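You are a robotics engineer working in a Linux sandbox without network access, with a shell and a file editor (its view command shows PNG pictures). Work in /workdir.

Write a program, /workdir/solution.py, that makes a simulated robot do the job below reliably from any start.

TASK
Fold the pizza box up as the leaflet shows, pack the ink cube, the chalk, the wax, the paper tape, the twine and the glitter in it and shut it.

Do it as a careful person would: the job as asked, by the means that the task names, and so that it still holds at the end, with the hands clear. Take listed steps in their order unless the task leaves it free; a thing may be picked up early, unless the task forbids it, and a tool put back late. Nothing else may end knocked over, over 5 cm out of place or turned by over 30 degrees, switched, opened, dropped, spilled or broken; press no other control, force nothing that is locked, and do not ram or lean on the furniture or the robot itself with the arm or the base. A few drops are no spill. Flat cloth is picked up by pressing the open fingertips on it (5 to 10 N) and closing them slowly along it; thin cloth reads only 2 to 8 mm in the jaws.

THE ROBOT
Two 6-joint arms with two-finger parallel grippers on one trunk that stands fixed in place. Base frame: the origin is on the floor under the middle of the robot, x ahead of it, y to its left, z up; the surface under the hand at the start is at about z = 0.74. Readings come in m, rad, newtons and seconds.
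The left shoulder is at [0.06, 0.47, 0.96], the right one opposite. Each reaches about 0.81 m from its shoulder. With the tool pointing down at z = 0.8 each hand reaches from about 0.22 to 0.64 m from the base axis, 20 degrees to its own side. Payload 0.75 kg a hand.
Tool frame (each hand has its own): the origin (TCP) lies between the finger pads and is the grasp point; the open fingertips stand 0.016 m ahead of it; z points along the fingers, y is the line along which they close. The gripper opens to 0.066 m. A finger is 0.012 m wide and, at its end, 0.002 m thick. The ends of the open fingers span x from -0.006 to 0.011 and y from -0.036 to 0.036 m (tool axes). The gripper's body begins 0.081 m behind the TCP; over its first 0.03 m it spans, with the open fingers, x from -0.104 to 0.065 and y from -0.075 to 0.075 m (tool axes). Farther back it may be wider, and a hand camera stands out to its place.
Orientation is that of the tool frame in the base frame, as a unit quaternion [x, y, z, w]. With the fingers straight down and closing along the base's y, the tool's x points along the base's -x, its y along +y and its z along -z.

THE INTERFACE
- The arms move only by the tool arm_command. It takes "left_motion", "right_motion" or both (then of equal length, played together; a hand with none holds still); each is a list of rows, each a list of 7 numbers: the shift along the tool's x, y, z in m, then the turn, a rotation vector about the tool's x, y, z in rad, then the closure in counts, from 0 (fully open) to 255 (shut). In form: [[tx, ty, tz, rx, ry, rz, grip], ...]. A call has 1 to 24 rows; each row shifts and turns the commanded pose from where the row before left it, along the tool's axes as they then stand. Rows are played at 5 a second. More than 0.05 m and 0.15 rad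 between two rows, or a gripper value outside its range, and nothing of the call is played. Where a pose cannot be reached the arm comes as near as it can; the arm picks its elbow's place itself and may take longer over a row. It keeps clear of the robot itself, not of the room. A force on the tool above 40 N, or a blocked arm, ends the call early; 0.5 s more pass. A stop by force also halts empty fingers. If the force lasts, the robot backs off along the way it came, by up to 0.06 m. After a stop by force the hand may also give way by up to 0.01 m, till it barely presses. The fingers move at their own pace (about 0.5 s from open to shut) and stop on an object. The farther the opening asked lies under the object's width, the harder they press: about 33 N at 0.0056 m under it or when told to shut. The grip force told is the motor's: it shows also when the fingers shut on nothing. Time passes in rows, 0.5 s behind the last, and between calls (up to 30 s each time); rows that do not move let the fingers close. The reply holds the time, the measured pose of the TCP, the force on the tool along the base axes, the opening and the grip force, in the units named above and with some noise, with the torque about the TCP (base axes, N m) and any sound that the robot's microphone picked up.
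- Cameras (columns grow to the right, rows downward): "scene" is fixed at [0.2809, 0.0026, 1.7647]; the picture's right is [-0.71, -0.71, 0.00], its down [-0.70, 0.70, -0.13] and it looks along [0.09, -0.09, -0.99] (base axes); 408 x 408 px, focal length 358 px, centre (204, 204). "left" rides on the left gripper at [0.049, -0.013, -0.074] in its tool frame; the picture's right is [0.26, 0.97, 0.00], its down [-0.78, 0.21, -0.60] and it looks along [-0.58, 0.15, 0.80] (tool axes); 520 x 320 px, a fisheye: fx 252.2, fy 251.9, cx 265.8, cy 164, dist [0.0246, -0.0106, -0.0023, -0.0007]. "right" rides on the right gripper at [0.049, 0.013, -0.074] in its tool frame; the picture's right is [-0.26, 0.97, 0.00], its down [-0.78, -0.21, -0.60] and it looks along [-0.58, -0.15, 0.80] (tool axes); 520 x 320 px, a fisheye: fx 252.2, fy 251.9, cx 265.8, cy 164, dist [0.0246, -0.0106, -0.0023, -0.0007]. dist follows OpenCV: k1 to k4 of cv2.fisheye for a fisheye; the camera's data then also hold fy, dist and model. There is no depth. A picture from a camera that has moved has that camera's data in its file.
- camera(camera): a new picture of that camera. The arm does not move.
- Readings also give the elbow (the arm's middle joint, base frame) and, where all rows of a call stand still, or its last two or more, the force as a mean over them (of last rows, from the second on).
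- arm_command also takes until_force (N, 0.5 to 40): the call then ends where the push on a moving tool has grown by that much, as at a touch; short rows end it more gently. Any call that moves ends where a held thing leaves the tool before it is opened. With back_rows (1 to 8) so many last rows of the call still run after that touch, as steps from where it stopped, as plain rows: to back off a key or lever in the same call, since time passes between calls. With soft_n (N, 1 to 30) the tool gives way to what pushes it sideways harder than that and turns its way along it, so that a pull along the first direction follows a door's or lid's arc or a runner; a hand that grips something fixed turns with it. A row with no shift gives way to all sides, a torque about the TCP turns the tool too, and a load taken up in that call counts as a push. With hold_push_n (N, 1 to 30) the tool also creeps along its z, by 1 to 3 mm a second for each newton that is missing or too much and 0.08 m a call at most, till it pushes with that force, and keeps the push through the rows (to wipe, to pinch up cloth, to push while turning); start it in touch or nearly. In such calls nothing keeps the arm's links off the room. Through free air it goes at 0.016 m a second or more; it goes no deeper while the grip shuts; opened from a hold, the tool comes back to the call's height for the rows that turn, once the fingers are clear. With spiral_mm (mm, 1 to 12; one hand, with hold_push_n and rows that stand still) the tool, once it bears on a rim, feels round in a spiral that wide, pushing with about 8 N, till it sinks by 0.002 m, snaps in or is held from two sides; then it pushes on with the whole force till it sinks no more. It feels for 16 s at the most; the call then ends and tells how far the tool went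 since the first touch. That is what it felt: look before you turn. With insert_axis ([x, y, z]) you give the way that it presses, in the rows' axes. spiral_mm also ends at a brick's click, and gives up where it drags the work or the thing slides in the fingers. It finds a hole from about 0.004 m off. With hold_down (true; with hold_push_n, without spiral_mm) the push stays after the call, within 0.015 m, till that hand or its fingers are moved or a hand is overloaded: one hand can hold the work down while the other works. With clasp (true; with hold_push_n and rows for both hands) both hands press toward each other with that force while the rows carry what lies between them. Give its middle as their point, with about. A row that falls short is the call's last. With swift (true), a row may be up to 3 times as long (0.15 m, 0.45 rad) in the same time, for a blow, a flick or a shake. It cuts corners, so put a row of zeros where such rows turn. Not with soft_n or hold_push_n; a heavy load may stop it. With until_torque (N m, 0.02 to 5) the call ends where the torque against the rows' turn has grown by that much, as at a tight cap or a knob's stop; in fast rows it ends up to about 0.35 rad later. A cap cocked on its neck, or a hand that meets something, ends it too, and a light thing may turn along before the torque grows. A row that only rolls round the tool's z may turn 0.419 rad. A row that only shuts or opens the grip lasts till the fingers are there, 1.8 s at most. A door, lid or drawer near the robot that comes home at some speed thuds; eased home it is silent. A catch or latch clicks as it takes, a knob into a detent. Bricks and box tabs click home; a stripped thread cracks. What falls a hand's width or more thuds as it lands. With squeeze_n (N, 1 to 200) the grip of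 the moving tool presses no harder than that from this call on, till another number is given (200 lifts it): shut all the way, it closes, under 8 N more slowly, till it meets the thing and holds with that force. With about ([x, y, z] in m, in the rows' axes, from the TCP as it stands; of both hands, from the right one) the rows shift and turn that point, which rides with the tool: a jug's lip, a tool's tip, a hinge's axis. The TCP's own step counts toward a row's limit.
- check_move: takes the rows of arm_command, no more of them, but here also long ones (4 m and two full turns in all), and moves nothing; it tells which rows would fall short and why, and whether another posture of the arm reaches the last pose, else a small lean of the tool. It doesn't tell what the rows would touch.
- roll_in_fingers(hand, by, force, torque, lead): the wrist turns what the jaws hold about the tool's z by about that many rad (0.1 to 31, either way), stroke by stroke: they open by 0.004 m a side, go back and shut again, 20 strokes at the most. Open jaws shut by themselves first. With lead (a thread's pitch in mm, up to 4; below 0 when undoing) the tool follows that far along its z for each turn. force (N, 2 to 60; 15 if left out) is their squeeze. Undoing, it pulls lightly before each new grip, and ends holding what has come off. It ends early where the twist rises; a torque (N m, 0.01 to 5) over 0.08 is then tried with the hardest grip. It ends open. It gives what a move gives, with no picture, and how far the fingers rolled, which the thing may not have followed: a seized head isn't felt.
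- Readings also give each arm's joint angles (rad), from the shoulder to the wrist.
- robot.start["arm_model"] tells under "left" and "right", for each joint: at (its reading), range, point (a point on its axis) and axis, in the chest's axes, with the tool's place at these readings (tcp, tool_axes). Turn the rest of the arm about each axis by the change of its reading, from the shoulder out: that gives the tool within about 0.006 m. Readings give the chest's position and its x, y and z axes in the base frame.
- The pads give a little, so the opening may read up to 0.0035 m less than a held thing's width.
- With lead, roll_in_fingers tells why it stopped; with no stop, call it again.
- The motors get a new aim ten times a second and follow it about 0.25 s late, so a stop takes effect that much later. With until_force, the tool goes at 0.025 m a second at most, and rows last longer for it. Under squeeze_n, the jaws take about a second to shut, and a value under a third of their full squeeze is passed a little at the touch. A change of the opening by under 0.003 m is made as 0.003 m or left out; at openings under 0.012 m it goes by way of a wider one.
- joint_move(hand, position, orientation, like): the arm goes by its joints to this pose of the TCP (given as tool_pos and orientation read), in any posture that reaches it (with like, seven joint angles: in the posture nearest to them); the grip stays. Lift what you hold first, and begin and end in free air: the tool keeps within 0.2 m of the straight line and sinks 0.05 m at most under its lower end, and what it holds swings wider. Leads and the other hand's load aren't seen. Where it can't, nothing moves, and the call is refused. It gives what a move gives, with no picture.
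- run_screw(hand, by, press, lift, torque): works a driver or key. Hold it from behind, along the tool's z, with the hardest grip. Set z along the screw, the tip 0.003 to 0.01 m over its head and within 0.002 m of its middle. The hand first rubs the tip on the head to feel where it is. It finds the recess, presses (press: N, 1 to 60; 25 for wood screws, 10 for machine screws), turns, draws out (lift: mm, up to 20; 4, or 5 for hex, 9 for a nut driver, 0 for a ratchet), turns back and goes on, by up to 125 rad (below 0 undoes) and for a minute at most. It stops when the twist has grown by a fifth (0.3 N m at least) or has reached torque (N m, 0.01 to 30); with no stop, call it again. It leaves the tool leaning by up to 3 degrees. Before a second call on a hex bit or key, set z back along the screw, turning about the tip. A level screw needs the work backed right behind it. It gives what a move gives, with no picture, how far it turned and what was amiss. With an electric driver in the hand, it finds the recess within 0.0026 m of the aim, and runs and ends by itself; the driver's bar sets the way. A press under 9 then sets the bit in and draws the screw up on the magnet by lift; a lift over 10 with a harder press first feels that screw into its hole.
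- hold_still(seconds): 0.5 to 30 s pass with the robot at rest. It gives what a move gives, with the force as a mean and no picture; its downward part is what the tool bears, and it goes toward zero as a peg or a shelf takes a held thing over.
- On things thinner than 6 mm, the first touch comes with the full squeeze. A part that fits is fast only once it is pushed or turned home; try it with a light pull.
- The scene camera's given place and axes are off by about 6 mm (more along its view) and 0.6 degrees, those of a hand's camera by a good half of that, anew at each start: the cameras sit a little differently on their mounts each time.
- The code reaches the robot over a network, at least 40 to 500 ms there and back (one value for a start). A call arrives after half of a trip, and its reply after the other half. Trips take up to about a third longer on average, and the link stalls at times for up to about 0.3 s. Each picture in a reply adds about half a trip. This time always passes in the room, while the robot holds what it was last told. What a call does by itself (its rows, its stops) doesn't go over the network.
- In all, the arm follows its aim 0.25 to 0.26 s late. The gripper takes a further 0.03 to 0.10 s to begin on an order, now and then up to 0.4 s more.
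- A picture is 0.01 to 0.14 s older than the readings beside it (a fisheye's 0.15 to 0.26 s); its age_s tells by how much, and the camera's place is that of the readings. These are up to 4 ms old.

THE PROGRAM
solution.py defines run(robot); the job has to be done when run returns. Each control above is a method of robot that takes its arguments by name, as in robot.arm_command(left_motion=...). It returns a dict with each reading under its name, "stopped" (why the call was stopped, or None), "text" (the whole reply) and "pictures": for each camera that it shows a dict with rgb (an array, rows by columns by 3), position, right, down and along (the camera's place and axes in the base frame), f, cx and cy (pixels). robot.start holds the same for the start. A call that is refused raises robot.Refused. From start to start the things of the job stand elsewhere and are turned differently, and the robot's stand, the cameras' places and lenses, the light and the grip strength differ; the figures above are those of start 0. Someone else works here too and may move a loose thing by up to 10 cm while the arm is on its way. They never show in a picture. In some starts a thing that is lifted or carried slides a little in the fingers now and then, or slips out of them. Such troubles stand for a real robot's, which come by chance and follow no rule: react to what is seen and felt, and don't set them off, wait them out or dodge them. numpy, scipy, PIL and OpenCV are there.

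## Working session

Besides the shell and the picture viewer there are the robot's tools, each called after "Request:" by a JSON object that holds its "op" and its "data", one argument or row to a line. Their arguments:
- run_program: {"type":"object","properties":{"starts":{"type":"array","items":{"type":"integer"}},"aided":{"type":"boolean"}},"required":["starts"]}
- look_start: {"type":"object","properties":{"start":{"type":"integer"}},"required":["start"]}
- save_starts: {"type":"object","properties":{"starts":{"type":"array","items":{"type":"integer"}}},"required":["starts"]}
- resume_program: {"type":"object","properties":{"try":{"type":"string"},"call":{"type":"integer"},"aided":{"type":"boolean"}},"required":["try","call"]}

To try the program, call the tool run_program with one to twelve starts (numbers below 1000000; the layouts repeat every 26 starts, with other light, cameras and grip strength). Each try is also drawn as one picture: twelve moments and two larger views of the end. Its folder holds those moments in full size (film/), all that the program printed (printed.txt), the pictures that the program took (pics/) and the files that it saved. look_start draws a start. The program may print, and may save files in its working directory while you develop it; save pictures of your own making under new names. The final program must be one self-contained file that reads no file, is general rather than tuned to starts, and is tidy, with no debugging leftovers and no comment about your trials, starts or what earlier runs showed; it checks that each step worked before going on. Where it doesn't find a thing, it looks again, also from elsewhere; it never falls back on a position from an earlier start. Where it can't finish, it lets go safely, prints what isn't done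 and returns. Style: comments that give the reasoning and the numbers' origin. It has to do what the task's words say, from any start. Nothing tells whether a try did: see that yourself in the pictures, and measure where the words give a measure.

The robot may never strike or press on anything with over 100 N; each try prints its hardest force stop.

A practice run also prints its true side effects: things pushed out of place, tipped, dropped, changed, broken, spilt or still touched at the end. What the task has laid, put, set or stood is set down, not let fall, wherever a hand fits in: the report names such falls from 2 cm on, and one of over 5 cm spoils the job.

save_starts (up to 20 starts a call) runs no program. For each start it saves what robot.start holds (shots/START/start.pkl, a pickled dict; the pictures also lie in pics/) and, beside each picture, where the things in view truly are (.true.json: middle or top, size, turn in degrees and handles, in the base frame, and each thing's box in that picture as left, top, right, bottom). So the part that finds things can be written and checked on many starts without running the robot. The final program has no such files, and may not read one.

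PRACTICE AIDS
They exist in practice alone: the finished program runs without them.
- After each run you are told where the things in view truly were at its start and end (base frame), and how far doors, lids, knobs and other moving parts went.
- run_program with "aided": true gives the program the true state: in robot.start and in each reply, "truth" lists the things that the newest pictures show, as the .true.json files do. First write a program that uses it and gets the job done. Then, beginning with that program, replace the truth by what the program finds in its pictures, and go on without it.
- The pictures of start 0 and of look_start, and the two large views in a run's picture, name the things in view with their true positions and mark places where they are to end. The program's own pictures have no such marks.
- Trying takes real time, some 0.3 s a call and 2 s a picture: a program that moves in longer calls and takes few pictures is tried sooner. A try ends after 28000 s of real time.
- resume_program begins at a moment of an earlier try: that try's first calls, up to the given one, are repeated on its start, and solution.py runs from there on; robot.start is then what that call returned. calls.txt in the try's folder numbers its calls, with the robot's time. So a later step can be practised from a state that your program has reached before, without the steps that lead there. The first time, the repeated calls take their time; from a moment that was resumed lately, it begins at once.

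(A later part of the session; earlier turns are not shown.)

Request:
{"op": "run_program", "data": {
  "starts": [0,1,3,5],
  "aided": true
}}

```text
start 0: the program ran to its end; ended at 930 s after 385 calls; force stops 4, the hardest at 48 N; side effects: none; picture: runs/073_start0/film.png
truly, at the start (base frame, m): pizza box middle [0.36, -0.014, 0.741], turned -94.0 degrees; ink cube middle [0.562, 0.249, 0.757], turned 103.0 degrees; pizza box inside top [0.361, -0.014, 0.743], turned -94.0 degrees; chalk middle [0.491, 0.226, 0.757], turned 108.0 degrees; wax middle [0.42, 0.203, 0.757], turned 113.0 degrees; paper tape middle [0.436, -0.245, 0.757], turned 116.0 degrees; twine middle [0.372, -0.283, 0.757], turned 121.0 degrees; glitter middle [0.307, -0.321, 0.757], turned 126.0 degrees; pizza box right side middle [0.353, -0.12, 0.741], turned to 0.0 degrees (shut 90.0, open 0.0); pizza box right back ear middle [0.441, -0.125, 0.741], turned to 0.0 degrees (shut 90.0, open 0.0); second narrow board middle [0.372, -0.283, 0.744], turned 121.0 degrees; pizza box right front ear middle [0.263, -0.114, 0.741], turned to 0.0 degrees (shut 90.0, open 0.0); pizza box right lid wing middle [0.528, -0.121, 0.741], turned to 0.0 degrees (shut 90.0, open 0.0); pizza box back wall middle [0.448, -0.02, 0.741], turned to -0.0 degrees (shut 90.0, open 0.0); pizza box left side middle [0.366, 0.092, 0.741], turned to 0.0 degrees (shut 90.0, open 0.0); pizza box left front ear middle [0.277, 0.097, 0.741], turned to 0.0 degrees (shut 90.0, open 0.0)
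truly, at the end (base frame, m): pizza box middle [0.399, 0.039, 0.741], turned -103.0 degrees; ink cube middle [0.562, 0.249, 0.757], turned 103.0 degrees; pizza box inside top [0.401, 0.039, 0.743], turned -103.0 degrees; chalk middle [0.491, 0.226, 0.757], turned 108.0 degrees; wax middle [0.42, 0.203, 0.757], turned 113.0 degrees; paper tape middle [0.436, -0.245, 0.757], turned 116.0 degrees; twine middle [0.372, -0.283, 0.757], turned 121.0 degrees; glitter middle [0.307, -0.321, 0.757], turned 126.0 degrees; second narrow board middle [0.372, -0.283, 0.744], turned 121.0 degrees; first narrow board middle [0.491, 0.226, 0.744], turned 108.0 degrees; pizza box left front ear middle [0.349, 0.114, 0.761], turned to 89.5 degrees (shut 90.0, open 0.0)
truly, parts that move: pizza box right side turns from 90 (shut) to 0 (open) degrees: 0 at the start, 0 to 141.4 on the way, 89.6 at the end; pizza box right back ear turns from 90 (shut) to 0 (open) degrees: 0 at the start, -1.6 to 151.1 on the way, 85 at the end; pizza box right front ear turns from 90 (shut) to 0 (open) degrees: 0 at the start, -15 to 151.1 on the way, 89.5 at the end; pizza box right lid wing turns from 90 (shut) to 0 (open) degrees: 0 at the start, 0 to 0 on the way, -0 at the end; pizza box back wall turns from 90 (shut) to 0 (open) degrees: -0 at the start, -0.1 to 0.3 on the way, 0.2 at the end; pizza box left side turns from 90 (shut) to 0 (open) degrees: 0 at the start, 0 to 143.6 on the way, 89.6 at the end; pizza box left front ear turns from 90 (shut) to 0 (open) degrees: 0 at the start, -21.2 to 151.9 on the way, 89.5 at the end; pizza box front wall turns from 90 (shut) to 0 (open) degrees: -0 at the start, -0 to 92.6 on the way, 89.2 at the end
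roll the front wall over and lock it: not as it should be yet
roll the front wall over and lock it: the move was stopped: stopped in row 3 (left hand): the force on the tool passed its limit at 48 N (the readings are from after the stop); the commanded pose is now the measured one
roll the front wall over and lock it: the move was stopped: stopped in row 3 (left hand): the force on the tool passed its limit at 47 N (the readings are from after the stop); the commanded pose is now the measured one
roll the front wall over and lock it: the move was stopped: stopped in row 3 (left hand): the force on the tool passed its limit at 48 N (the readings are from after the stop); the commanded pose is now the measured one
roll the front wall over and lock it: the move was stopped: stopped in row 2 (left hand): the force on the tool passed its limit at 48 N (the readings are from after the stop); the commanded pose is now the measured one
Not done: roll the front wall over and lock it; fold the wing up on the left; fold the wing up on the right; fold the flap up; raise the back wall; make room for the lid; pack the ink cube; pack the chalk; pack the wax; pack the paper tape; pack the twine; pack the glitter; shut the lid

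start 1: the program ran to its end; ended at 987 s after 406 calls; force stops 4, the hardest at 51 N; side effects: none; picture: runs/073_start1/film.png
truly, at the start (base frame, m): pizza box middle [0.375, 0.051, 0.741], turned -72.0 degrees; ink cube middle [0.593, 0.293, 0.757], turned 79.0 degrees; pizza box inside top [0.377, 0.051, 0.743], turned -72.0 degrees; chalk middle [0.518, 0.301, 0.757], turned 84.0 degrees; wax middle [0.443, 0.309, 0.757], turned 89.0 degrees; paper tape middle [0.57, -0.145, 0.757], turned 166.0 degrees; twine middle [0.558, -0.219, 0.757], turned 171.0 degrees; glitter middle [0.546, -0.293, 0.757], turned 176.0 degrees; pizza box right front ear middle [0.324, -0.078, 0.741], turned to 0.0 degrees (shut 90.0, open 0.0); pizza box left side middle [0.342, 0.152, 0.741], turned to 0.0 degrees (shut 90.0, open 0.0); pizza box left back ear middle [0.426, 0.179, 0.741], turned to 0.0 degrees (shut 90.0, open 0.0); pizza box right side middle [0.409, -0.05, 0.741], turned to 0.0 degrees (shut 90.0, open 0.0); pizza box left front ear middle [0.257, 0.123, 0.741], turned to 0.0 degrees (shut 90.0, open 0.0); pizza box front wall middle [0.291, 0.023, 0.741], turned to -0.0 degrees (shut 90.0, open 0.0); pizza box left lid wing middle [0.511, 0.198, 0.741], turned to 0.0 degrees (shut 90.0, open 0.0); pizza box wall top middle [0.269, 0.016, 0.741], turned to -0.0 degrees (shut 90.0, open 0.0)
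truly, at the end (base frame, m): pizza box middle [0.415, 0.106, 0.742], turned -91.0 degrees; ink cube middle [0.593, 0.293, 0.757], turned 79.0 degrees; pizza box inside top [0.417, 0.106, 0.743], turned -91.0 degrees; chalk middle [0.518, 0.301, 0.757], turned 84.0 degrees; wax middle [0.443, 0.309, 0.757], turned 89.0 degrees; paper tape middle [0.568, -0.147, 0.757], turned 167.0 degrees; twine middle [0.557, -0.222, 0.757], turned 172.0 degrees; glitter middle [0.546, -0.296, 0.757], turned 177.0 degrees; first narrow board middle [0.518, 0.301, 0.744], turned 84.0 degrees; pizza box left side middle [0.417, 0.193, 0.761], turned to 89.7 degrees (shut 90.0, open 0.0); pizza box left front ear middle [0.35, 0.17, 0.761], turned to 89.5 degrees (shut 90.0, open 0.0); pizza box left back ear middle [0.484, 0.169, 0.761], turned to 85.2 degrees (shut 90.0, open 0.0); pizza box wall top middle [0.349, 0.107, 0.78], turned to 92.5 degrees (shut 90.0, open 0.0); pizza box front wall middle [0.346, 0.107, 0.761], turned to 89.2 degrees (shut 90.0, open 0.0); pizza box inner wall middle [0.353, 0.107, 0.761], turned to 86.5 degrees (shut 90.0, open 0.0)
truly, parts that move: pizza box right front ear turns from 90 (shut) to 0 (open) degrees: 0 at the start, -18.8 to 152.8 on the way, 89.5 at the end; pizza box left side turns from 90 (shut) to 0 (open) degrees: 0 at the start, 0 to 142.7 on the way, 89.7 at the end; pizza box left back ear turns from 90 (shut) to 0 (open) degrees: 0 at the start, -18.7 to 151 on the way, 85.2 at the end; pizza box right side turns from 90 (shut) to 0 (open) degrees: 0 at the start, 0 to 142.8 on the way, 89.7 at the end; pizza box left front ear turns from 90 (shut) to 0 (open) degrees: 0 at the start, -18.8 to 151.1 on the way, 89.5 at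 the end; pizza box front wall turns from 90 (shut) to 0 (open) degrees: -0 at the start, -0 to 93.3 on the way, 89.2 at the end; pizza box left lid wing turns from 90 (shut) to 0 (open) degrees: 0 at the start, 0 to 0.1 on the way, 0.1 at the end; pizza box wall top turns from 90 (shut) to 0 (open) degrees: -0 at the start, -0 to 94.6 on the way, 92.5 at the end
roll the front wall over and lock it: not as it should be yet
roll the front wall over and lock it: the move was stopped: stopped in row 3 (left hand): the force on the tool passed its limit at 50 N (the readings are from after the stop); the commanded pose is now the measured one
roll the front wall over and lock it: the move was stopped: stopped in row 2 (left hand): the force on the tool passed its limit at 51 N (the readings are from after the stop); the commanded pose is now the measured one
roll the front wall over and lock it: the move was stopped: stopped in row 2 (left hand): the force on the tool passed its limit at 51 N (the readings are from after the stop); the commanded pose is now the measured one
roll the front wall over and lock it: the move was stopped: stopped in row 3 (left hand): the force on the tool passed its limit at 50 N (the readings are from after the stop); the commanded pose is now the measured one
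Not done: roll the front wall over and lock it; fold the wing up on the right; fold the wing up on the left; fold the flap up; raise the back wall; make room for the lid; pack the ink cube; pack the chalk; pack the wax; pack the paper tape; pack the twine; pack the glitter; shut the lid

start 3: the program ran to its end; ended at 1104 s after 430 calls; force stops 2, the hardest at 44 N; side effects: kit right board was pushed out of place; picture: runs/073_start3/film.png
truly, at the start (base frame, m): pizza box middle [0.345, -0.082, 0.741], turned -96.0 degrees; ink cube middle [0.398, 0.275, 0.757], turned -148.0 degrees; pizza box inside top [0.347, -0.082, 0.743], turned -96.0 degrees; chalk middle [0.444, 0.215, 0.757], turned -143.0 degrees; wax middle [0.49, 0.155, 0.757], turned -138.0 degrees; paper tape middle [0.49, -0.285, 0.757], turned 105.0 degrees; twine middle [0.42, -0.311, 0.757], turned 110.0 degrees; glitter middle [0.349, -0.337, 0.757], turned 115.0 degrees; second narrow board middle [0.42, -0.311, 0.744], turned 110.0 degrees; pizza box right lid wing middle [0.509, -0.195, 0.741], turned to 0.0 degrees (shut 90.0, open 0.0); pizza box right back ear middle [0.422, -0.196, 0.741], turned to 0.0 degrees (shut 90.0, open 0.0); pizza box right side middle [0.334, -0.187, 0.741], turned to 0.0 degrees (shut 90.0, open 0.0); pizza box left front ear middle [0.266, 0.033, 0.741], turned to 0.0 degrees (shut 90.0, open 0.0); pizza box lid middle [0.516, -0.099, 0.741], turned to 0.0 degrees (shut 90.0, open 0.0); pizza box back wall middle [0.433, -0.091, 0.741], turned to -0.0 degrees (shut 90.0, open 0.0); pizza box left side middle [0.356, 0.024, 0.741], turned to 0.0 degrees (shut 90.0, open 0.0)
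truly, at the end (base frame, m): pizza box middle [0.527, -0.333, 0.742], turned 90.0 degrees; ink cube middle [0.398, 0.275, 0.757], turned -148.0 degrees; pizza box inside top [0.525, -0.333, 0.743], turned 90.0 degrees; chalk middle [0.444, 0.215, 0.757], turned -143.0 degrees; wax middle [0.49, 0.155, 0.757], turned -138.0 degrees; paper tape middle [0.38, -0.516, 0.757], turned 57.0 degrees; twine middle [0.314, -0.481, 0.757], turned 61.0 degrees; glitter middle [0.249, -0.444, 0.757], turned 65.0 degrees; second narrow board middle [0.313, -0.482, 0.744], turned 61.0 degrees; pizza box left lid wing middle [0.353, -0.43, 0.748], turned to 1.2 degrees (shut 90.0, open 0.0); pizza box lid flap middle [0.276, -0.334, 0.753], turned to 1.3 degrees (shut 90.0, open 0.0); pizza box left back ear middle [0.459, -0.402, 0.765], turned to 83.9 degrees (shut 90.0, open 0.0); pizza box lid middle [0.355, -0.334, 0.748], turned to 0.8 degrees (shut 90.0, open 0.0); pizza box back wall middle [0.438, -0.333, 0.743], turned to 2.9 degrees (shut 90.0, open 0.0); pizza box left side middle [0.527, -0.423, 0.761], turned to 77.2 degrees (shut 90.0, open 0.0); pizza box right lid wing middle [0.351, -0.237, 0.748], turned to 1.3 degrees (shut 90.0, open 0.0)
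truly, parts that move: pizza box right lid wing turns from 90 (shut) to 0 (open) degrees: 0 at the start, 0 to 1.4 on the way, 1.3 at the end; pizza box right back ear turns from 90 (shut) to 0 (open) degrees: 0 at the start, -11.8 to 151.5 on the way, 84.7 at the end; pizza box right side turns from 90 (shut) to 0 (open) degrees: 0 at the start, 0 to 139.9 on the way, 79.3 at the end; pizza box left front ear turns from 90 (shut) to 0 (open) degrees: 0 at the start, -16.7 to 152.4 on the way, 86.1 at the end; pizza box lid turns from 90 (shut) to 0 (open) degrees: 0 at the start, -0.3 to 0.8 on the way, 0.8 at the end; pizza box back wall turns from 90 (shut) to 0 (open) degrees: -0 at the start, -0.3 to 4.2 on the way, 2.9 at the end; pizza box left side turns from 90 (shut) to 0 (open) degrees: 0 at the start, 0 to 142 on the way, 77.2 at the end; pizza box lid flap turns from 90 (shut) to 0 (open) degrees: 0 at the start, 0 to 1.4 on the way, 1.3 at the end
fold the back ear up on the left: the left hand cannot reach [ 0.4 -0.   0.8]
raise the front wall: the fingers missed the side wall
raise the front wall: its edge slipped off the finger
raise the front wall: not as it should be yet
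raise the front wall: the left hand does not make out the box
roll the front wall over and lock it: the left hand does not make out the box
roll the front wall over and lock it: the move was stopped: stopped in row 3 (right hand): the force on the tool passed its limit at 42 N (the readings are from after the stop); the commanded pose is now the measured one
roll the front wall over and lock it: the front is not to be made out
roll the front wall over and lock it: the box is not to be seen
roll the front wall over and lock it: the move was stopped: stopped in row 2 (right hand): the force on the tool passed its limit at 44 N (the readings are from after the stop); the commanded pose is now the measured one
Not done: roll the front wall over and lock it; fold the wing up on the left; fold the wing up on the right; fold the flap up; raise the back wall; make room for the lid; pack the ink cube; pack the chalk; pack the wax; pack the paper tape; pack the twine; pack the glitter; shut the lid

start 5: the program ran to its end; ended at 1135 s after 427 calls; force stops 1, the hardest at 40 N; side effects: none; picture: runs/073_start5/film.png
truly, at the start (base frame, m): pizza box middle [0.363, -0.042, 0.741], turned -59.0 degrees; ink cube middle [0.357, 0.234, 0.757], turned -58.0 degrees; pizza box inside top [0.364, -0.041, 0.743], turned -59.0 degrees; chalk middle [0.417, 0.28, 0.757], turned -53.0 degrees; wax middle [0.476, 0.325, 0.757], turned -48.0 degrees; paper tape middle [0.494, -0.257, 0.757], turned 99.0 degrees; twine middle [0.421, -0.275, 0.757], turned 104.0 degrees; glitter middle [0.349, -0.293, 0.757], turned 109.0 degrees; second narrow board middle [0.421, -0.275, 0.744], turned 104.0 degrees; pizza box right side middle [0.418, -0.133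, 0.741], turned to 0.0 degrees (shut 90.0, open 0.0); pizza box right front ear middle [0.341, -0.179, 0.741], turned to 0.0 degrees (shut 90.0, open 0.0); pizza box left back ear middle [0.383, 0.094, 0.741], turned to 0.0 degrees (shut 90.0, open 0.0); pizza box left lid wing middle [0.462, 0.131, 0.741], turned to 0.0 degrees (shut 90.0, open 0.0); pizza box right back ear middle [0.493, -0.086, 0.741], turned to 0.0 degrees (shut 90.0, open 0.0); first narrow board middle [0.417, 0.28, 0.744], turned -53.0 degrees; pizza box left side middle [0.308, 0.049, 0.741], turned to 0.0 degrees (shut 90.0, open 0.0)
truly, at the end (base frame, m): pizza box middle [0.382, 0.043, 0.741], turned -51.0 degrees; ink cube middle [0.357, 0.234, 0.757], turned -58.0 degrees; pizza box inside top [0.383, 0.044, 0.743], turned -51.0 degrees; chalk middle [0.417, 0.28, 0.757], turned -53.0 degrees; wax middle [0.476, 0.325, 0.757], turned -48.0 degrees; paper tape middle [0.494, -0.257, 0.757], turned 99.0 degrees; twine middle [0.421, -0.275, 0.757], turned 104.0 degrees; glitter middle [0.349, -0.293, 0.757], turned 109.0 degrees; first narrow board middle [0.417, 0.28, 0.744], turned -53.0 degrees; second narrow board middle [0.421, -0.275, 0.744], turned 104.0 degrees; pizza box left lid wing middle [0.458, 0.228, 0.742], turned to 0.1 degrees (shut 90.0, open 0.0); pizza box left back ear middle [0.394, 0.136, 0.761], turned to 85.9 degrees (shut 90.0, open 0.0); pizza box left side middle [0.327, 0.111, 0.761], turned to 88.5 degrees (shut 90.0, open 0.0); yellow gift box middle [0.57, 0.768, 0.774], turned -81.0 degrees
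truly, parts that move: pizza box right side turns from 90 (shut) to 0 (open) degrees: 0 at the start, 0 to 141.2 on the way, 88.5 at the end; pizza box right front ear turns from 90 (shut) to 0 (open) degrees: 0 at the start, -14.5 to 151.8 on the way, 89.5 at the end; pizza box left back ear turns from 90 (shut) to 0 (open) degrees: 0 at the start, -74.9 to 151.6 on the way, 85.9 at the end; pizza box left lid wing turns from 90 (shut) to 0 (open) degrees: 0 at the start, 0 to 0.1 on the way, 0.1 at the end; pizza box right back ear turns from 90 (shut) to 0 (open) degrees: 0 at the start, -14.5 to 151 on the way, 85.4 at the end; pizza box left side turns from 90 (shut) to 0 (open) degrees: 0 at the start, 0 to 159.5 on the way, 88.5 at the end; pizza box front wall turns from 90 (shut) to 0 (open) degrees: -0 at the start, -0 to 93.3 on the way, 89.3 at the end; pizza box wall top turns from 90 (shut) to 0 (open) degrees: -0 at the start, -0.5 to 81.4 on the way, 80.1 at the end
fold the side up on the left: the move was stopped: stopped in row 15 (right hand): the force on the tool passed its limit at 40 N (the readings are from after the stop); the commanded pose is now the measured one
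fold the side up on the left: not as it should be yet
roll the front wall over and lock it: the move was stopped: out of reach
roll the front wall over and lock it: the move was stopped: out of reach
roll the front wall over and lock it: the move was stopped: out of reach
roll the front wall over and lock it: the move was stopped: out of reach
roll the front wall over and lock it: the move was stopped: out of reach
Not done: roll the front wall over and lock it; fold the wing up on the right; fold the wing up on the left; fold the flap up; raise the back wall; make room for the lid; pack the ink cube; pack the chalk; pack the wax; pack the paper tape; pack the twine; pack the glitter; shut the lid
```

```bash
cd /workdir; grep -v "^      " runs/073_start0/log.txt | cut -c1-220 | head -120
```

```text
== [0] t=0 cpu=1 find the box and the things
[3] watch: MOVED [362. -15.  -4.] [ 2.2 -1.4  0.3]
[4] survey [362. -14.  -4.] 0.99 [1.7 0.1 0.3] boards 2 leaflet [[621.0, -293.0], [732.0, 191.0]] ink c:0.77/3 chalk:0.71/4 wax:0.65/3 paper:0.58/3 twine:0.79/1 glitt:0.79/2 4.8s
[6] look l [] True 0.90 err [-6.6 -2.7  0.5] 
[8] look l [] True 0.80 err [-6.  -3.2  0.4] 
[11] look l [] True 0.81 err [-7.1 -3.6  0.5] 
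[13] look l [] True 0.83 err [-6.9 -3.5  0.5] 
[16] look r [] True 0.93 err [-5.9 -2.5  0.5] 
[18] look r [] True 0.95 err [-6.  -2.6  0.5] 
[21] look r [] True 0.87 err [-6.  -2.2  0.4] 
[23] look r [] True 0.83 err [-5.7 -2.   0.4] 
[26] survey [354. -16.  -4.] 0.98 [-5.7 -2.   0.4] boards 2 leaflet [[614.0, -294.0], [726.0, 191.0]] ink c:0.76/6 chalk:0.70/4 wax:0.64/6 paper:0.55/5 twine:0.78/5 glitt:0.79/7 4.7s
== [26] t=65 cpu=14 fold the side up on the left
[26] plan side+ left 0.78 st=0 sw=0 flip=1 up= end=144 [354. -16.  -4.] [array([  0., -28.,   6.])] 0.7s
[28] look r [] True 0.71 err [-5.5 -1.6  0.3] 
[32] look l [] True 0.98 err [-5.3 -1.5  0.3] 
[43] lifted 25 s+=9
[44] look l [] True 0.93 err [-4.5 -1.4  0.1] s+=9/9
[52] look l ['side+'] True 0.85 err [-5.3 -2.4 -0.1] s+=82/80 fe+=-7/0 be+=-7/0
== [52] t=122 cpu=17 fold the side up on the right
[53] plan side- right 1.50 st=-25 sw=0 flip=1 up= end=144 [360. -22.  -7.] [array([-25.,   8.,   6.])] 9.5s
[57] look l [] True 0.55 err [-3.1 -2.3 -0.2] s+=82/80 fe+=-7/0 be+=-7/0
[62] look r [] True 0.77 err [-3.5 -2.3 -0.3] s+=82/81 fe+=-7/0
[72] lifted 25 s+=82 fe+=-7 s-=8
[73] look r [] True 0.77 err [-4.6 -2.5  0.2] s+=82/81 fe+=-7/0 s-=8/9
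[81] look r ['side-'] True 0.96 err [-4.3 -2.3 -0.3] s+=82/81 fe+=-7/0 s-=81/81 fe-=-2/0
== [81] t=194 cpu=28 fold the front ear up on the left
[82] plan front ear+ left 0.57 st=0 sw=0 flip=1 up=70 end=151 [366. -12.  -3.] [array([ -0., -35.,   4.])] 0.5s
[86] look r [] True 1.00 err [-4.2 -2.4 -0.2] s+=82/81 s-=81/81 fe-=-2/0 be-=-2/0
[91] look l [] True 0.60 err [-4.  -2.3 -0.2] s+=82/81 fe+=-7/0 s-=81/81 fe-=-2/0 be-=-2/0
[97] look l ['front ear+'] True 0.79 err [-4.5 -1.2 -0.4] s+=82/83 fe+=86/85 s-=81/81 fe-=-2/0
== [97] t=247 cpu=30 fold the back ear up on the left
[98] plan back ear+ left 0.59 st=0 sw=0 flip=-1 up=70 end=151 [365. -12.  -3.] [array([ -0., -35.,   4.])] 0.4s
[102] look r [] True 1.00 err [-5.1 -2.1 -0.4] s+=82/83 fe+=86/86 s-=81/81 fe-=-2/0
[106] look l [] True 0.88 err [-4.7 -2.4 -0.5] s+=82/83 be+=-7/0 s-=81/81 fe-=-2/0
[112] look l ['back ear+'] True 0.96 err [-5.5 -1.2 -0.5] s+=82/83 fe+=86/86 be+=86/85 s-=81/81 fe-=-2/0
== [112] t=286 cpu=31 fold the front ear up on the right
[113] plan front ear- right 0.55 st=0 sw=0 flip=-1 up=70 end=151 [364. -12.  -3.] [array([0., 5., 4.])] 0.5s
[117] look l [] True 0.98 err [-4.5 -0.7 -0.4] s+=82/83 fe+=86/85 be+=86/85 s-=81/81
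[122] look r [] True 0.89 err [-3.3 -0.7 -0. ] s+=82/83 fe+=86/86 be+=86/85 s-=81/80
[128] look r ['front ear-'] True 0.90 err [-3.3 -0.5  0.2] s+=82/82 fe+=86/86 be+=85/85 s-=81/81 fe-=85/85
== [128] t=335 cpu=33 fold the back ear up on the right
[129] plan back ear- right 0.55 st=0 sw=0 flip=1 up=70 end=151 [365. -12.  -3.] [array([-0.,  5.,  4.])] 0.4s
[133] look l [] True 1.00 err [-3.2 -0.4  0.1] s+=82/82 fe+=86/86 be+=85/85 s-=81/81 fe-=85/85
[137] look r [] True 0.89 err [-3.6 -0.3  0.1] s+=82/82 fe+=86/86 be+=85/85 s-=81/80
[143] look r ['back ear-'] True 0.90 err [-2.9 -1.2 -0.1] s+=82/82 fe+=86/86 be+=85/85 s-=81/81 fe-=85/85 be-=85/85
== [143] t=375 cpu=35 raise the front wall
[144] slide [364. -13.  -3.] by [30. 30. -8.]
[149] look l [] True 0.98 err [-3.6 -1.3 -0.1] s+=82/82 fe+=86/86 be+=85/85 fe-=85/85 be-=85/85
[155] look l [] True 0.98 err [-4.  -0.7 -0.1] s+=81/82 fe+=86/86 be+=85/85 be-=85/85
[155] plan front right 1.51 st=15 sw=-15 flip=1 up= end=88 [397.  15. -11.] [array([46., 15.,  4.])] 15.4s
[157] look l [] True 0.92 err [-3.7 -0.4 -0.1] s+=81/82 fe+=86/86 be+=85/85 be-=85/85
[162] look r [] True 0.88 err [-4.1 -0.7 -0.1] s+=81/82 fe+=85/86 fe-=85/85 be-=85/85
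[172] lifted 28 front=2 s+=81 fe+=85 fe-=85 be-=85
[173] look r ['front', 'top'] True 0.88 err [-3.6 -1.1 -0.6] front=2/0 top=1/5 s+=81/82 fe+=85/86 fe-=85/85 be-=85/85
[183] look r ['front', 'top'] True 0.89 err [-3.4  0.5 -0.6] front=50/46 top=21/32 inner=4/0 s+=80/82 fe+=86/86 s-=80/81 be-=85/85
== [183] t=470 cpu=53 roll the front wall over and lock it
[184] plan front right 0.89 st=-55 sw=-15 flip=1 up= end=90 [395.  22. -13.] [array([35., 30.,  4.]), array([-46.,  41.,  45.])] 1.9s
[188] look l [] True 0.91 err [-3.6  0.8 -0.5] front=50/46 top=21/31 inner=4/0 s+=80/82 fe+=86/86 be-=85/85
[192] look r [] True 0.97 err [-3.5 -0.7 -0.3] top=21/29 inner=4/0 s+=80/82 fe+=86/86 be+=85/85 fe-=85/85 be-=85/85
   !! call 212 heard click, click
[217] look r ['front', 'top', 'inner'] True 0.92 err [-4.   0.2 -0.3] front=89/90 top=89/21 inner=90/91 s+=89/89 fe+=90/90 s-=89/89 fe-=90/90 be-=85/85
PRINT roll the front wall over and lock it: not as it should be yet
[217] WITHDRAW 
[226] survey [393.  26. -12.] 0.98 [-3.7 -0.8 -0.2] boards 2 leaflet [[615.0, -293.0], [727.0, 191.0]] ink c:0.76/5 chalk:0.69/3 wax:0.64/4 paper:0.58/4 twine:0.79/4 glitt:0.79/6 5.0s
[228] look l ['front', 'top', 'inner'] True 0.95 err [-3.1 -1.2 -0.2] front=89/83 top=89/74 inner=90/23 s+=89/89 be+=85/85 s-=89/89 fe-=90/90 be-=85/85
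[228] plan front right 0.99 st=-55 sw=-15 flip=1 up= end=90 [394.  26. -12.] [array([10., 30.,  5.]), array([-46.,  41.,  45.])] 1.7s
[230] look l [] True 0.91 err [-2.8 -1.3 -0.3] front=89/87 top=89/72 inner=90/21 s+=89/90 fe+=90/90 be+=85/85 be-=85/85
[234] look r [] True 0.95 err [-3.  -0.9 -0.3] front=89/88 top=89/71 inner=90/21 s+=89/90 fe+=90/90 be+=85/85 fe-=90/90
   !! call 256 arm_command stopped: stopped in row 3 (left hand): the force on the tool passed its limit at 48 N (the readings are from after the stop); the commanded pose is now the mea
PRINT roll the front wall over and lock it: the move was stopped: stopped in row 3 (left hand): the force on the tool passed its limit at 48 N (the readings are from after the stop); the commanded pose is now the measure
[256] WITHDRAW 
[266] survey [395.  29. -12.] 0.98 [-3.8 -1.2 -0.2] boards 2 leaflet [[615.0, -293.0], [727.0, 191.0]] ink c:0.75/4 chalk:0.70/3 wax:0.65/4 paper:0.59/4 twine:0.79/5 glitt:0.79/6 5.0s
[268] look l ['front', 'top', 'inner'] True 0.96 err [-3.7 -1.2 -0.2] front=89/86 top=88/63 s+=89/90 be+=85/85 s-=89/89 fe-=90/90 be-=85/85
[268] plan front right 1.03 st=-55 sw=-15 flip=1 up= end=90 [395.  29. -12.] [array([35., 30.,  5.]), array([-46.,  41.,  45.])] 1.9s
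[270] look l [] True 0.88 err [-3.5 -1.6 -0.2] front=89/87 top=88/63 inner=90/31 s+=89/90 fe+=90/90 be+=85/85 be-=85/85
[274] look r [] True 0.93 err [-3.6 -1.4 -0.2] front=89/88 top=88/63 inner=91/31 s+=89/90 be+=85/85 fe-=90/90 be-=85/85
   !! call 295 arm_command stopped: stopped in row 3 (left hand): the force on the tool passed its limit at 47 N (the readings are from after the stop); the commanded pose is now the mea
PRINT roll the front wall over and lock it: the move was stopped: stopped in row 3 (left hand): the force on the tool passed its limit at 47 N (the readings are from after the stop); the commanded pose is now the measure
[295] WITHDRAW 
[305] survey [395.  32. -12.] 0.98 [-3.7 -0.8 -0.4] boards 2 leaflet [[615.0, -294.0], [727.0, 191.0]] ink c:0.78/4 chalk:0.69/2 wax:0.65/4 paper:0.57/4 twine:0.79/5 glitt:0.79/6 5.0s
[307] look l ['front', 'top', 'inner'] True 0.89 err [-3.6 -1.  -0.4] front=89/70 top=88/21 s+=89/90 be+=85/85 s-=89/89 fe-=90/90 be-=85/85
[307] plan front right 0.91 st=-55 sw=-15 flip=1 up= end=90 [395.  32. -12.] [array([10., 30.,  5.]), array([-45.,  42.,  45.])] 1.6s
[309] look l [] True 0.54 err [-3.6 -1.1 -0.4] front=89/70 top=88/21 inner=91/71 s+=89/90 fe+=90/90 be+=85/85 be-=85/85
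[313] look r [] True 0.86 err [-2.5 -2.1 -0.4] front=89/71 top=88/21 inner=91/71 s+=89/90 fe+=90/90 be+=85/85 fe-=90/90
   !! call 336 arm_command stopped: stopped in row 3 (left hand): the force on the tool passed its limit at 48 N (the readings are from after the stop); the commanded pose is now the mea
PRINT roll the front wall over and lock it: the move was stopped: stopped in row 3 (left hand): the force on the tool passed its limit at 48 N (the readings are from after the stop); the commanded pose is now the measure
[336] WITHDRAW 
[347] survey [396.  35. -13.] 0.97 [-3.4 -1.6 -0.6] boards 2 leaflet [[612.0, -307.0], [727.0, 191.0]] ink c:0.78/4 chalk:0.70/3 wax:0.66/5 paper:0.56/4 twine:0.79/5 glitt:0.79/6 5.2s
[349] look l ['front', 'top', 'inner'] True 0.91 err [-3.2 -2.  -0.5] front=89/70 top=92/21 inner=87/71 s+=90/90 be+=85/85 s-=90/89 fe-=90/90 be-=85/85
[349] plan front right 0.93 st=-55 sw=-15 flip=1 up= end=90 [396.  35. -13.] [array([10., 30.,  5.]), array([-46.,  41.,  45.])] 1.6s
[351] look l [] True 0.54 err [-3.3 -2.2 -0.5] front=89/70 top=92/21 inner=87/71 s+=90/90 fe+=90/90 be+=85/85 be-=85/85
[355] look r [] True 0.84 err [-3.3 -2.1 -0.5] front=89/71 top=92/21 inner=87/71 s+=90/90 fe+=90/90 be+=85/85 fe-=90/90
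   !! call 377 arm_command stopped: stopped in row 2 (left hand): the force on the tool passed its limit at 48 N (the readings are from after the stop); the commanded pose is now the mea
PRINT roll the front wall over and lock it: the move was stopped: stopped in row 2 (left hand): the force on the tool passed its limit at 48 N (the readings are from after the stop); the commanded pose is now the measure
[377] WITHDRAW 
PRINT Not done: roll the front wall over and lock it; fold the wing up on the left; fold the wing up on the right; fold the flap up; raise the back wall; make room for the lid; pack the ink cube; pack the chalk; pack the
END 385 930.0 103.455425575
```

```bash
cd /workdir; grep -v "^      " runs/073_start3/log.txt | cut -c1-200 | sed -n 12,110p
```

```text
[26] survey [342. -81.  -6.] 0.99 [-2.7  0.6  0.2] boards 2 leaflet [[635.0, -244.0], [721.0, 240.0]] ink c:0.67/2 chalk:0.75/2 wax:0.34/5 paper:0.55/3 twine:0.80/2 glitt:0.74/7 4.3s
== [26] t=62 cpu=12 fold the side up on the left
[26] plan side+ left 0.77 st=0 sw=0 flip=-1 up= end=144 [342. -81.  -6.] [array([  0., -28.,   6.])] 0.6s
[28] look r [] True 0.72 err [-2.6  0.4  0.3] 
[33] look l [] True 0.77 err [-2.7 -0.5  0.3] 
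[43] lifted 23 s+=4
[44] look l [] True 0.71 err [-3.3 -0.1  0.3] s+=4/6
[52] look l ['side+'] True 0.74 err [-2.9 -0.2  0.1] s+=81/81 fe+=-3/0 be+=-3/0
== [52] t=121 cpu=15 fold the side up on the right
[53] plan side- right 1.25 st=0 sw=0 flip=1 up= end=144 [348. -88. -10.] [array([0., 9., 6.])] 0.8s
[58] look l [] True 0.61 err [-1.5  0.2 -0.1] s+=81/81 fe+=-3/0 be+=-3/0
[63] look r [] True 0.81 err [-1.2  0.1 -0. ] s+=81/81 fe+=-3/0
[73] lifted 25 s+=81 fe+=-3 s-=9
[74] look r [] True 0.75 err [-1.1 -0.  -0.3] s+=81/81 fe+=-3/0 s-=9/9
[81] look r ['side-'] True 0.90 err [-1.8  1.4 -0. ] s+=81/81 fe+=-3/0 be+=-3/0 s-=78/76
== [81] t=188 cpu=17 fold the front ear up on the left
[82] plan front ear+ left 0.57 st=0 sw=0 flip=1 up=70 end=151 [354. -82.  -6.] [array([ -0., -35.,   4.])] 0.5s
[86] look r [] True 1.00 err [-1.9  1.4 -0. ] s+=81/81 s-=78/76
[91] look l [] True 0.72 err [-1.7  1.1 -0. ] s+=81/81 fe+=-3/0 s-=78/76
[97] look l ['front ear+'] True 0.87 err [-1.4  0.5  0. ] s+=81/81 fe+=86/86 s-=78/76
== [97] t=240 cpu=19 fold the back ear up on the left
[98] plan back ear+ left 1.23 st=0 sw=0 flip=-1 up=70 end=151 [355. -82.  -6.] [array([ -0., -35.,   4.])] 0.1s
[102] look r [] True 0.97 err [-1.6  0.5  0. ] s+=81/81 fe+=86/86 s-=78/76
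[107] look l [] True 0.86 err [-1.   0.6 -0. ] s+=81/81 be+=-3/0 s-=78/76
PRINT fold the back ear up on the left: the left hand cannot reach [ 0.4 -0.   0.8]
[110] WITHDRAW 
[119] survey [352. -82.  -5.] 0.87 [-1.8  0.8 -0.3] boards 2 leaflet [[637.0, -244.0], [722.0, 240.0]] ink c:0.69/2 chalk:0.73/2 wax:0.39/5 paper:0.51/1 twine:0.79/1 glitt:0.74/3 5.3s
[121] look r ['back ear+'] False 0.72 err [-1.8  0.8 -0.3] s+=65/81 fe+=86/86 be+=85/0 s-=78/76
[123] look r ['back ear+'] True 0.60 err [-1.6  0.9 -0.4] s+=65/81 fe+=86/86 be+=85/83 s-=78/76
== [123] t=310 cpu=26 fold the front ear up on the right
[123] plan front ear- right 0.68 st=0 sw=0 flip=-1 up=78 end=151 [352. -82.  -5.] [array([25., 35.,  5.])] 0.3s
[127] look l [] True 0.66 err [-1.4  0.5 -0.4] s+=65/81 fe+=86/86 be+=85/82 s-=78/76
[132] look r [] True 0.74 err [-1.4  0.1 -0.3] s+=65/81 fe+=86/86 be+=85/83 s-=78/77
[138] look r ['front ear-'] True 0.73 err [-1.1 -0.3 -0.4] s+=65/81 fe+=86/86 be+=85/83 s-=78/78 fe-=85/85
== [138] t=357 cpu=28 fold the back ear up on the right
[139] plan back ear- right 0.57 st=0 sw=0 flip=1 up=70 end=151 [353. -83.  -5.] [array([ 0., 35.,  4.])] 0.4s
[143] look l [] False 0.48 err [-1.1 -0.3 -0.4] s+=65/81 fe+=86/86 be+=85/83 fe-=85/85
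[147] look r [] True 0.84 err [-1.4 -0.2 -0.5] s+=65/81 be+=84/83 s-=78/78
[153] look r ['back ear-'] True 0.84 err [ 0.3 -0.2  0.1] s+=65/81 fe+=86/86 be+=84/83 s-=78/78 be-=85/86
== [153] t=403 cpu=30 raise the front wall
[154] slide [353. -83.  -6.] by [ 30.  75. -16.]
[159] look l [] True 0.59 err [ 0.2 -1.1  0.1] s+=65/81 fe+=86/86 be+=84/83 fe-=84/85 be-=85/86
PRINT raise the front wall: the fingers missed the side wall
[161] WITHDRAW 
[165] watch: MOVED [ 350. -109.   -6.] [-2.2 -0.3  0.1]
[166] survey [ 350. -109.   -6.] 0.92 [-2.3 -0.3  0.1] boards 2 leaflet [[637.0, -244.0], [722.0, 240.0]] ink c:0.67/1 chalk:0.74/2 wax:0.37/4 paper:0.59/2 twine:0.81/2 glitt:0.77/2 5.7s
[168] look r ['front', 'top'] True 0.62 err [-2.3 -0.4  0. ] s+=61/81 fe+=86/86 s-=78/78 fe-=84/85 be-=85/86
[168] slide [ 350. -109.   -6.] by [ 45. 105. -32.]
[172] look r [] True 0.79 err [-2.6 -1.1  0. ] s-=78/78 fe-=84/85 be-=85/86
[178] look r [] True 0.76 err [-1.9 -3.3  0.3] fe+=86/86 s-=77/78 fe-=84/85 be-=85/86
[178] plan front left 1.41 st=0 sw=0 flip=1 up= end=88 [394.  -6. -38.] [array([46.,  0.,  5.])] 16.7s
[181] look r [] True 0.82 err [-2.2 -2.5  0.4] s+=61/81 be+=84/83 s-=77/77 fe-=84/85 be-=85/86
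[185] look l [] True 0.55 err [-2.2 -2.3  0.4] be+=84/83 s-=77/77 fe-=84/85 be-=85/86
[194] lifted 26 top=4 fe+=86 be+=84 s-=77 be-=85
[195] look l ['front', 'top'] False 0.00 err [-1.2  3.7 -0.6] top=4/1 fe+=86/86 be+=84/83 s-=77/77 be-=85/86
PRINT raise the front wall: its edge slipped off the finger
[195] WITHDRAW 
[203] survey [394. -10. -37.] 0.92 [-1.5 -0.4 -0.3] boards 2 leaflet [[638.0, -236.0], [721.0, 235.0]] ink c:0.68/2 chalk:0.74/3 wax:0.50/98 paper:0.58/3 twine:0.80/3 glitt:0.76/3 5.9s
[205] look l ['front', 'top'] True 0.74 err [-1.7 -0.6 -0.3] top=4/7 s+=61/81 fe+=86/86 be+=84/83 s-=77/77 fe-=84/85
[205] slide [393. -11. -37.] by [-15. -45.  16.]
[210] look r [] True 0.79 err [-2.  -1.3 -0.3] front=0/-2 top=4/7 fe+=86/86 s-=77/77 fe-=84/85 be-=85/86
[216] look r [] True 0.79 err [-2.1 -2.5  0.4] front=0/-2 top=4/7 fe+=86/86 s-=77/77 fe-=84/85 be-=85/86
[216] plan front left 1.01 st=15 sw=15 flip=1 up= end=88 [379. -57. -22.] [array([ 6., -5.,  6.])] 10.4s
[220] look r [] True 0.68 err [-2.3 -1.8  0.5] front=0/-2 top=4/7 s+=61/80 be+=84/83 s-=77/77 fe-=84/85 be-=85/86
[224] look l [] True 0.67 err [-2.3 -1.8  0.5] front=0/-2 top=4/7 fe+=86/86 be+=84/83 s-=77/77 fe-=84/85 be-=85/86
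[233] lifted 26 front=2 top=5 fe+=86 be+=84 s-=77 fe-=84 be-=85
[234] look l ['front', 'top'] True 0.74 err [-2.6  0.8 -0.3] front=2/1 top=5/1 fe+=86/86 be+=84/83 s-=77/77 fe-=84/85 be-=85/86
[244] look l ['front', 'top'] True 0.51 err [-0.2  6.3 -1.4] front=48/23 top=25/64 fe+=86/86 be+=84/83 s-=76/77 fe-=85/85 be-=85/86
PRINT raise the front wall: not as it should be yet
[244] WITHDRAW 
[254] survey [379. -59. -21.] 0.92 [-2.4 -1.1 -0. ] boards 2 leaflet [[636.0, -245.0], [721.0, 237.0]] ink c:0.69/3 chalk:0.74/3 wax:0.40/5 paper:0.60/3 twine:0.81/4 glitt:0.77/2 6.1s
[256] look r ['front', 'top'] True 0.77 err [-2.1 -1.1 -0. ] front=48/30 top=25/56 s+=62/80 fe+=86/86 s-=76/77 fe-=85/85 be-=85/86
[256] plan front left 1.06 st=15 sw=15 flip=1 up= end=88 [379. -59. -21.] [array([ 6., -5.,  6.])] 1.4s
[259] look r [] False 0.49 err [-2.1 -1.1 -0. ] front=48/30 top=25/56 be+=84/83 s-=76/77 fe-=85/85 be-=85/86
[263] look l [] False 0.00 err [-2.1 -1.1 -0. ] front=48/30 top=25/56 fe+=86/86 be+=84/83 s-=76/77 fe-=85/85 be-=85/86
PRINT raise the front wall: the left hand does not make out the box
[263] WITHDRAW 
[273] survey [379. -58. -21.] 0.93 [-3.3 -0.7  0. ] boards 2 leaflet [[635.0, -245.0], [720.0, 235.0]] ink c:0.67/2 chalk:0.73/4 wax:0.36/5 paper:0.59/3 twine:0.81/4 glitt:0.78/2 5.8s
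[275] look r ['front', 'top'] True 0.80 err [-3.1 -1.1  0.1] front=48/31 top=25/54 s+=62/80 fe+=86/86 s-=76/77 fe-=84/85 be-=85/86
== [275] t=726 cpu=102 roll the front wall over and lock it
[275] plan front left 0.62 st=55 sw=15 flip=1 up= end=90 [379. -58. -21.] [array([ 10., -30.,   4.]), array([-46., -11.,  44.])] 1.3s
[277] look r [] True 0.73 err [-3.3 -1.3  0.1] front=48/31 top=25/54 be+=84/83 s-=76/77 fe-=84/85 be-=85/86
[281] look l [] False 0.44 err [-3.3 -1.3  0.1] front=48/31 top=25/54 fe+=86/86 be+=84/83 s-=76/77 fe-=84/85
PRINT roll the front wall over and lock it: the left hand does not make out the box
[281] WITHDRAW 
[289] survey [379. -56. -21.] 0.91 [-3.7 -1.4 -0. ] boards 2 leaflet [[635.0, -245.0], [720.0, 236.0]] ink c:0.68/3 chalk:0.73/3 wax:0.39/6 paper:0.59/3 twine:0.81/3 glitt:0.77/2 6.1s
[291] look r ['front', 'top', 'inner'] True 0.67 err [-3.7 -1.9  0.1] front=48/39 top=25/18 inner=1/38 s+=62/80 fe+=86/86 s-=76/77 fe-=84/85 be-=85/86
[291] plan front left 0.63 st=55 sw=15 flip=1 up= end=90 [379. -57. -21.] [array([ 10., -30.,   4.]), array([-46., -11.,  44.])] 1.3s
[293] look r [] True 0.71 err [-3.8 -1.9  0.1] front=48/39 top=25/18 inner=1/38 be+=84/83 s-=76/77 fe-=84/85 be-=85/86
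[297] look l [] True 0.52 err [-2.3 -2.1  0. ] front=48/40 top=25/18 inner=1/37 fe+=86/86 be+=84/83 s-=76/77 fe-=84/85
   !! call 319 arm_command stopped: stopped in row 3 (right hand): the force on the tool passed its limit at 42 N (the readings are from after the stop); the commanded pose is now the me
PRINT roll the front wall over and lock it: the move was stopped: stopped in row 3 (right hand): the force on the tool passed its limit at 42 N (the readings are from after the stop); the commanded po
[319] WITHDRAW 
[329] watch: MOVED [372. -70. -20.] [-1.1 -1.1  0.2]
[330] survey [372. -70. -20.] 0.77 [-1.1 -1.1  0.2] boards 2 leaflet [[636.0, -246.0], [721.0, 235.0]] ink c:0.69/3 chalk:0.73/4 wax:0.37/6 paper:0.52/2 twine:0.80/4 glitt:0.75/3 6.4s
[332] look r ['front', 'top', 'inner'] True 0.63 err [-0.9 -1.1  0.3] front=54/53 top=47/30 inner=16/10 s+=77/80 fe+=86/86 s-=78/77 fe-=85/85 be-=85/86
[332] plan front left 0.86 st=55 sw=15 flip=1 up= end=90 [372. -70. -20.] [array([ 10., -30.,   4.]), array([-47., -11.,  42.])] 1.3s
[334] look r [] True 0.83 err [-0.9 -0.9  0.2] front=54/54 top=47/30 inner=16/10 be+=84/83 s-=78/77 fe-=85/85 be-=85/86
[338] look l [] True 0.77 err [-0.9 -0.9  0.2] front=54/54 top=47/25 inner=16/4 s+=77/80 be+=84/83 s-=78/77 fe-=85/85
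```

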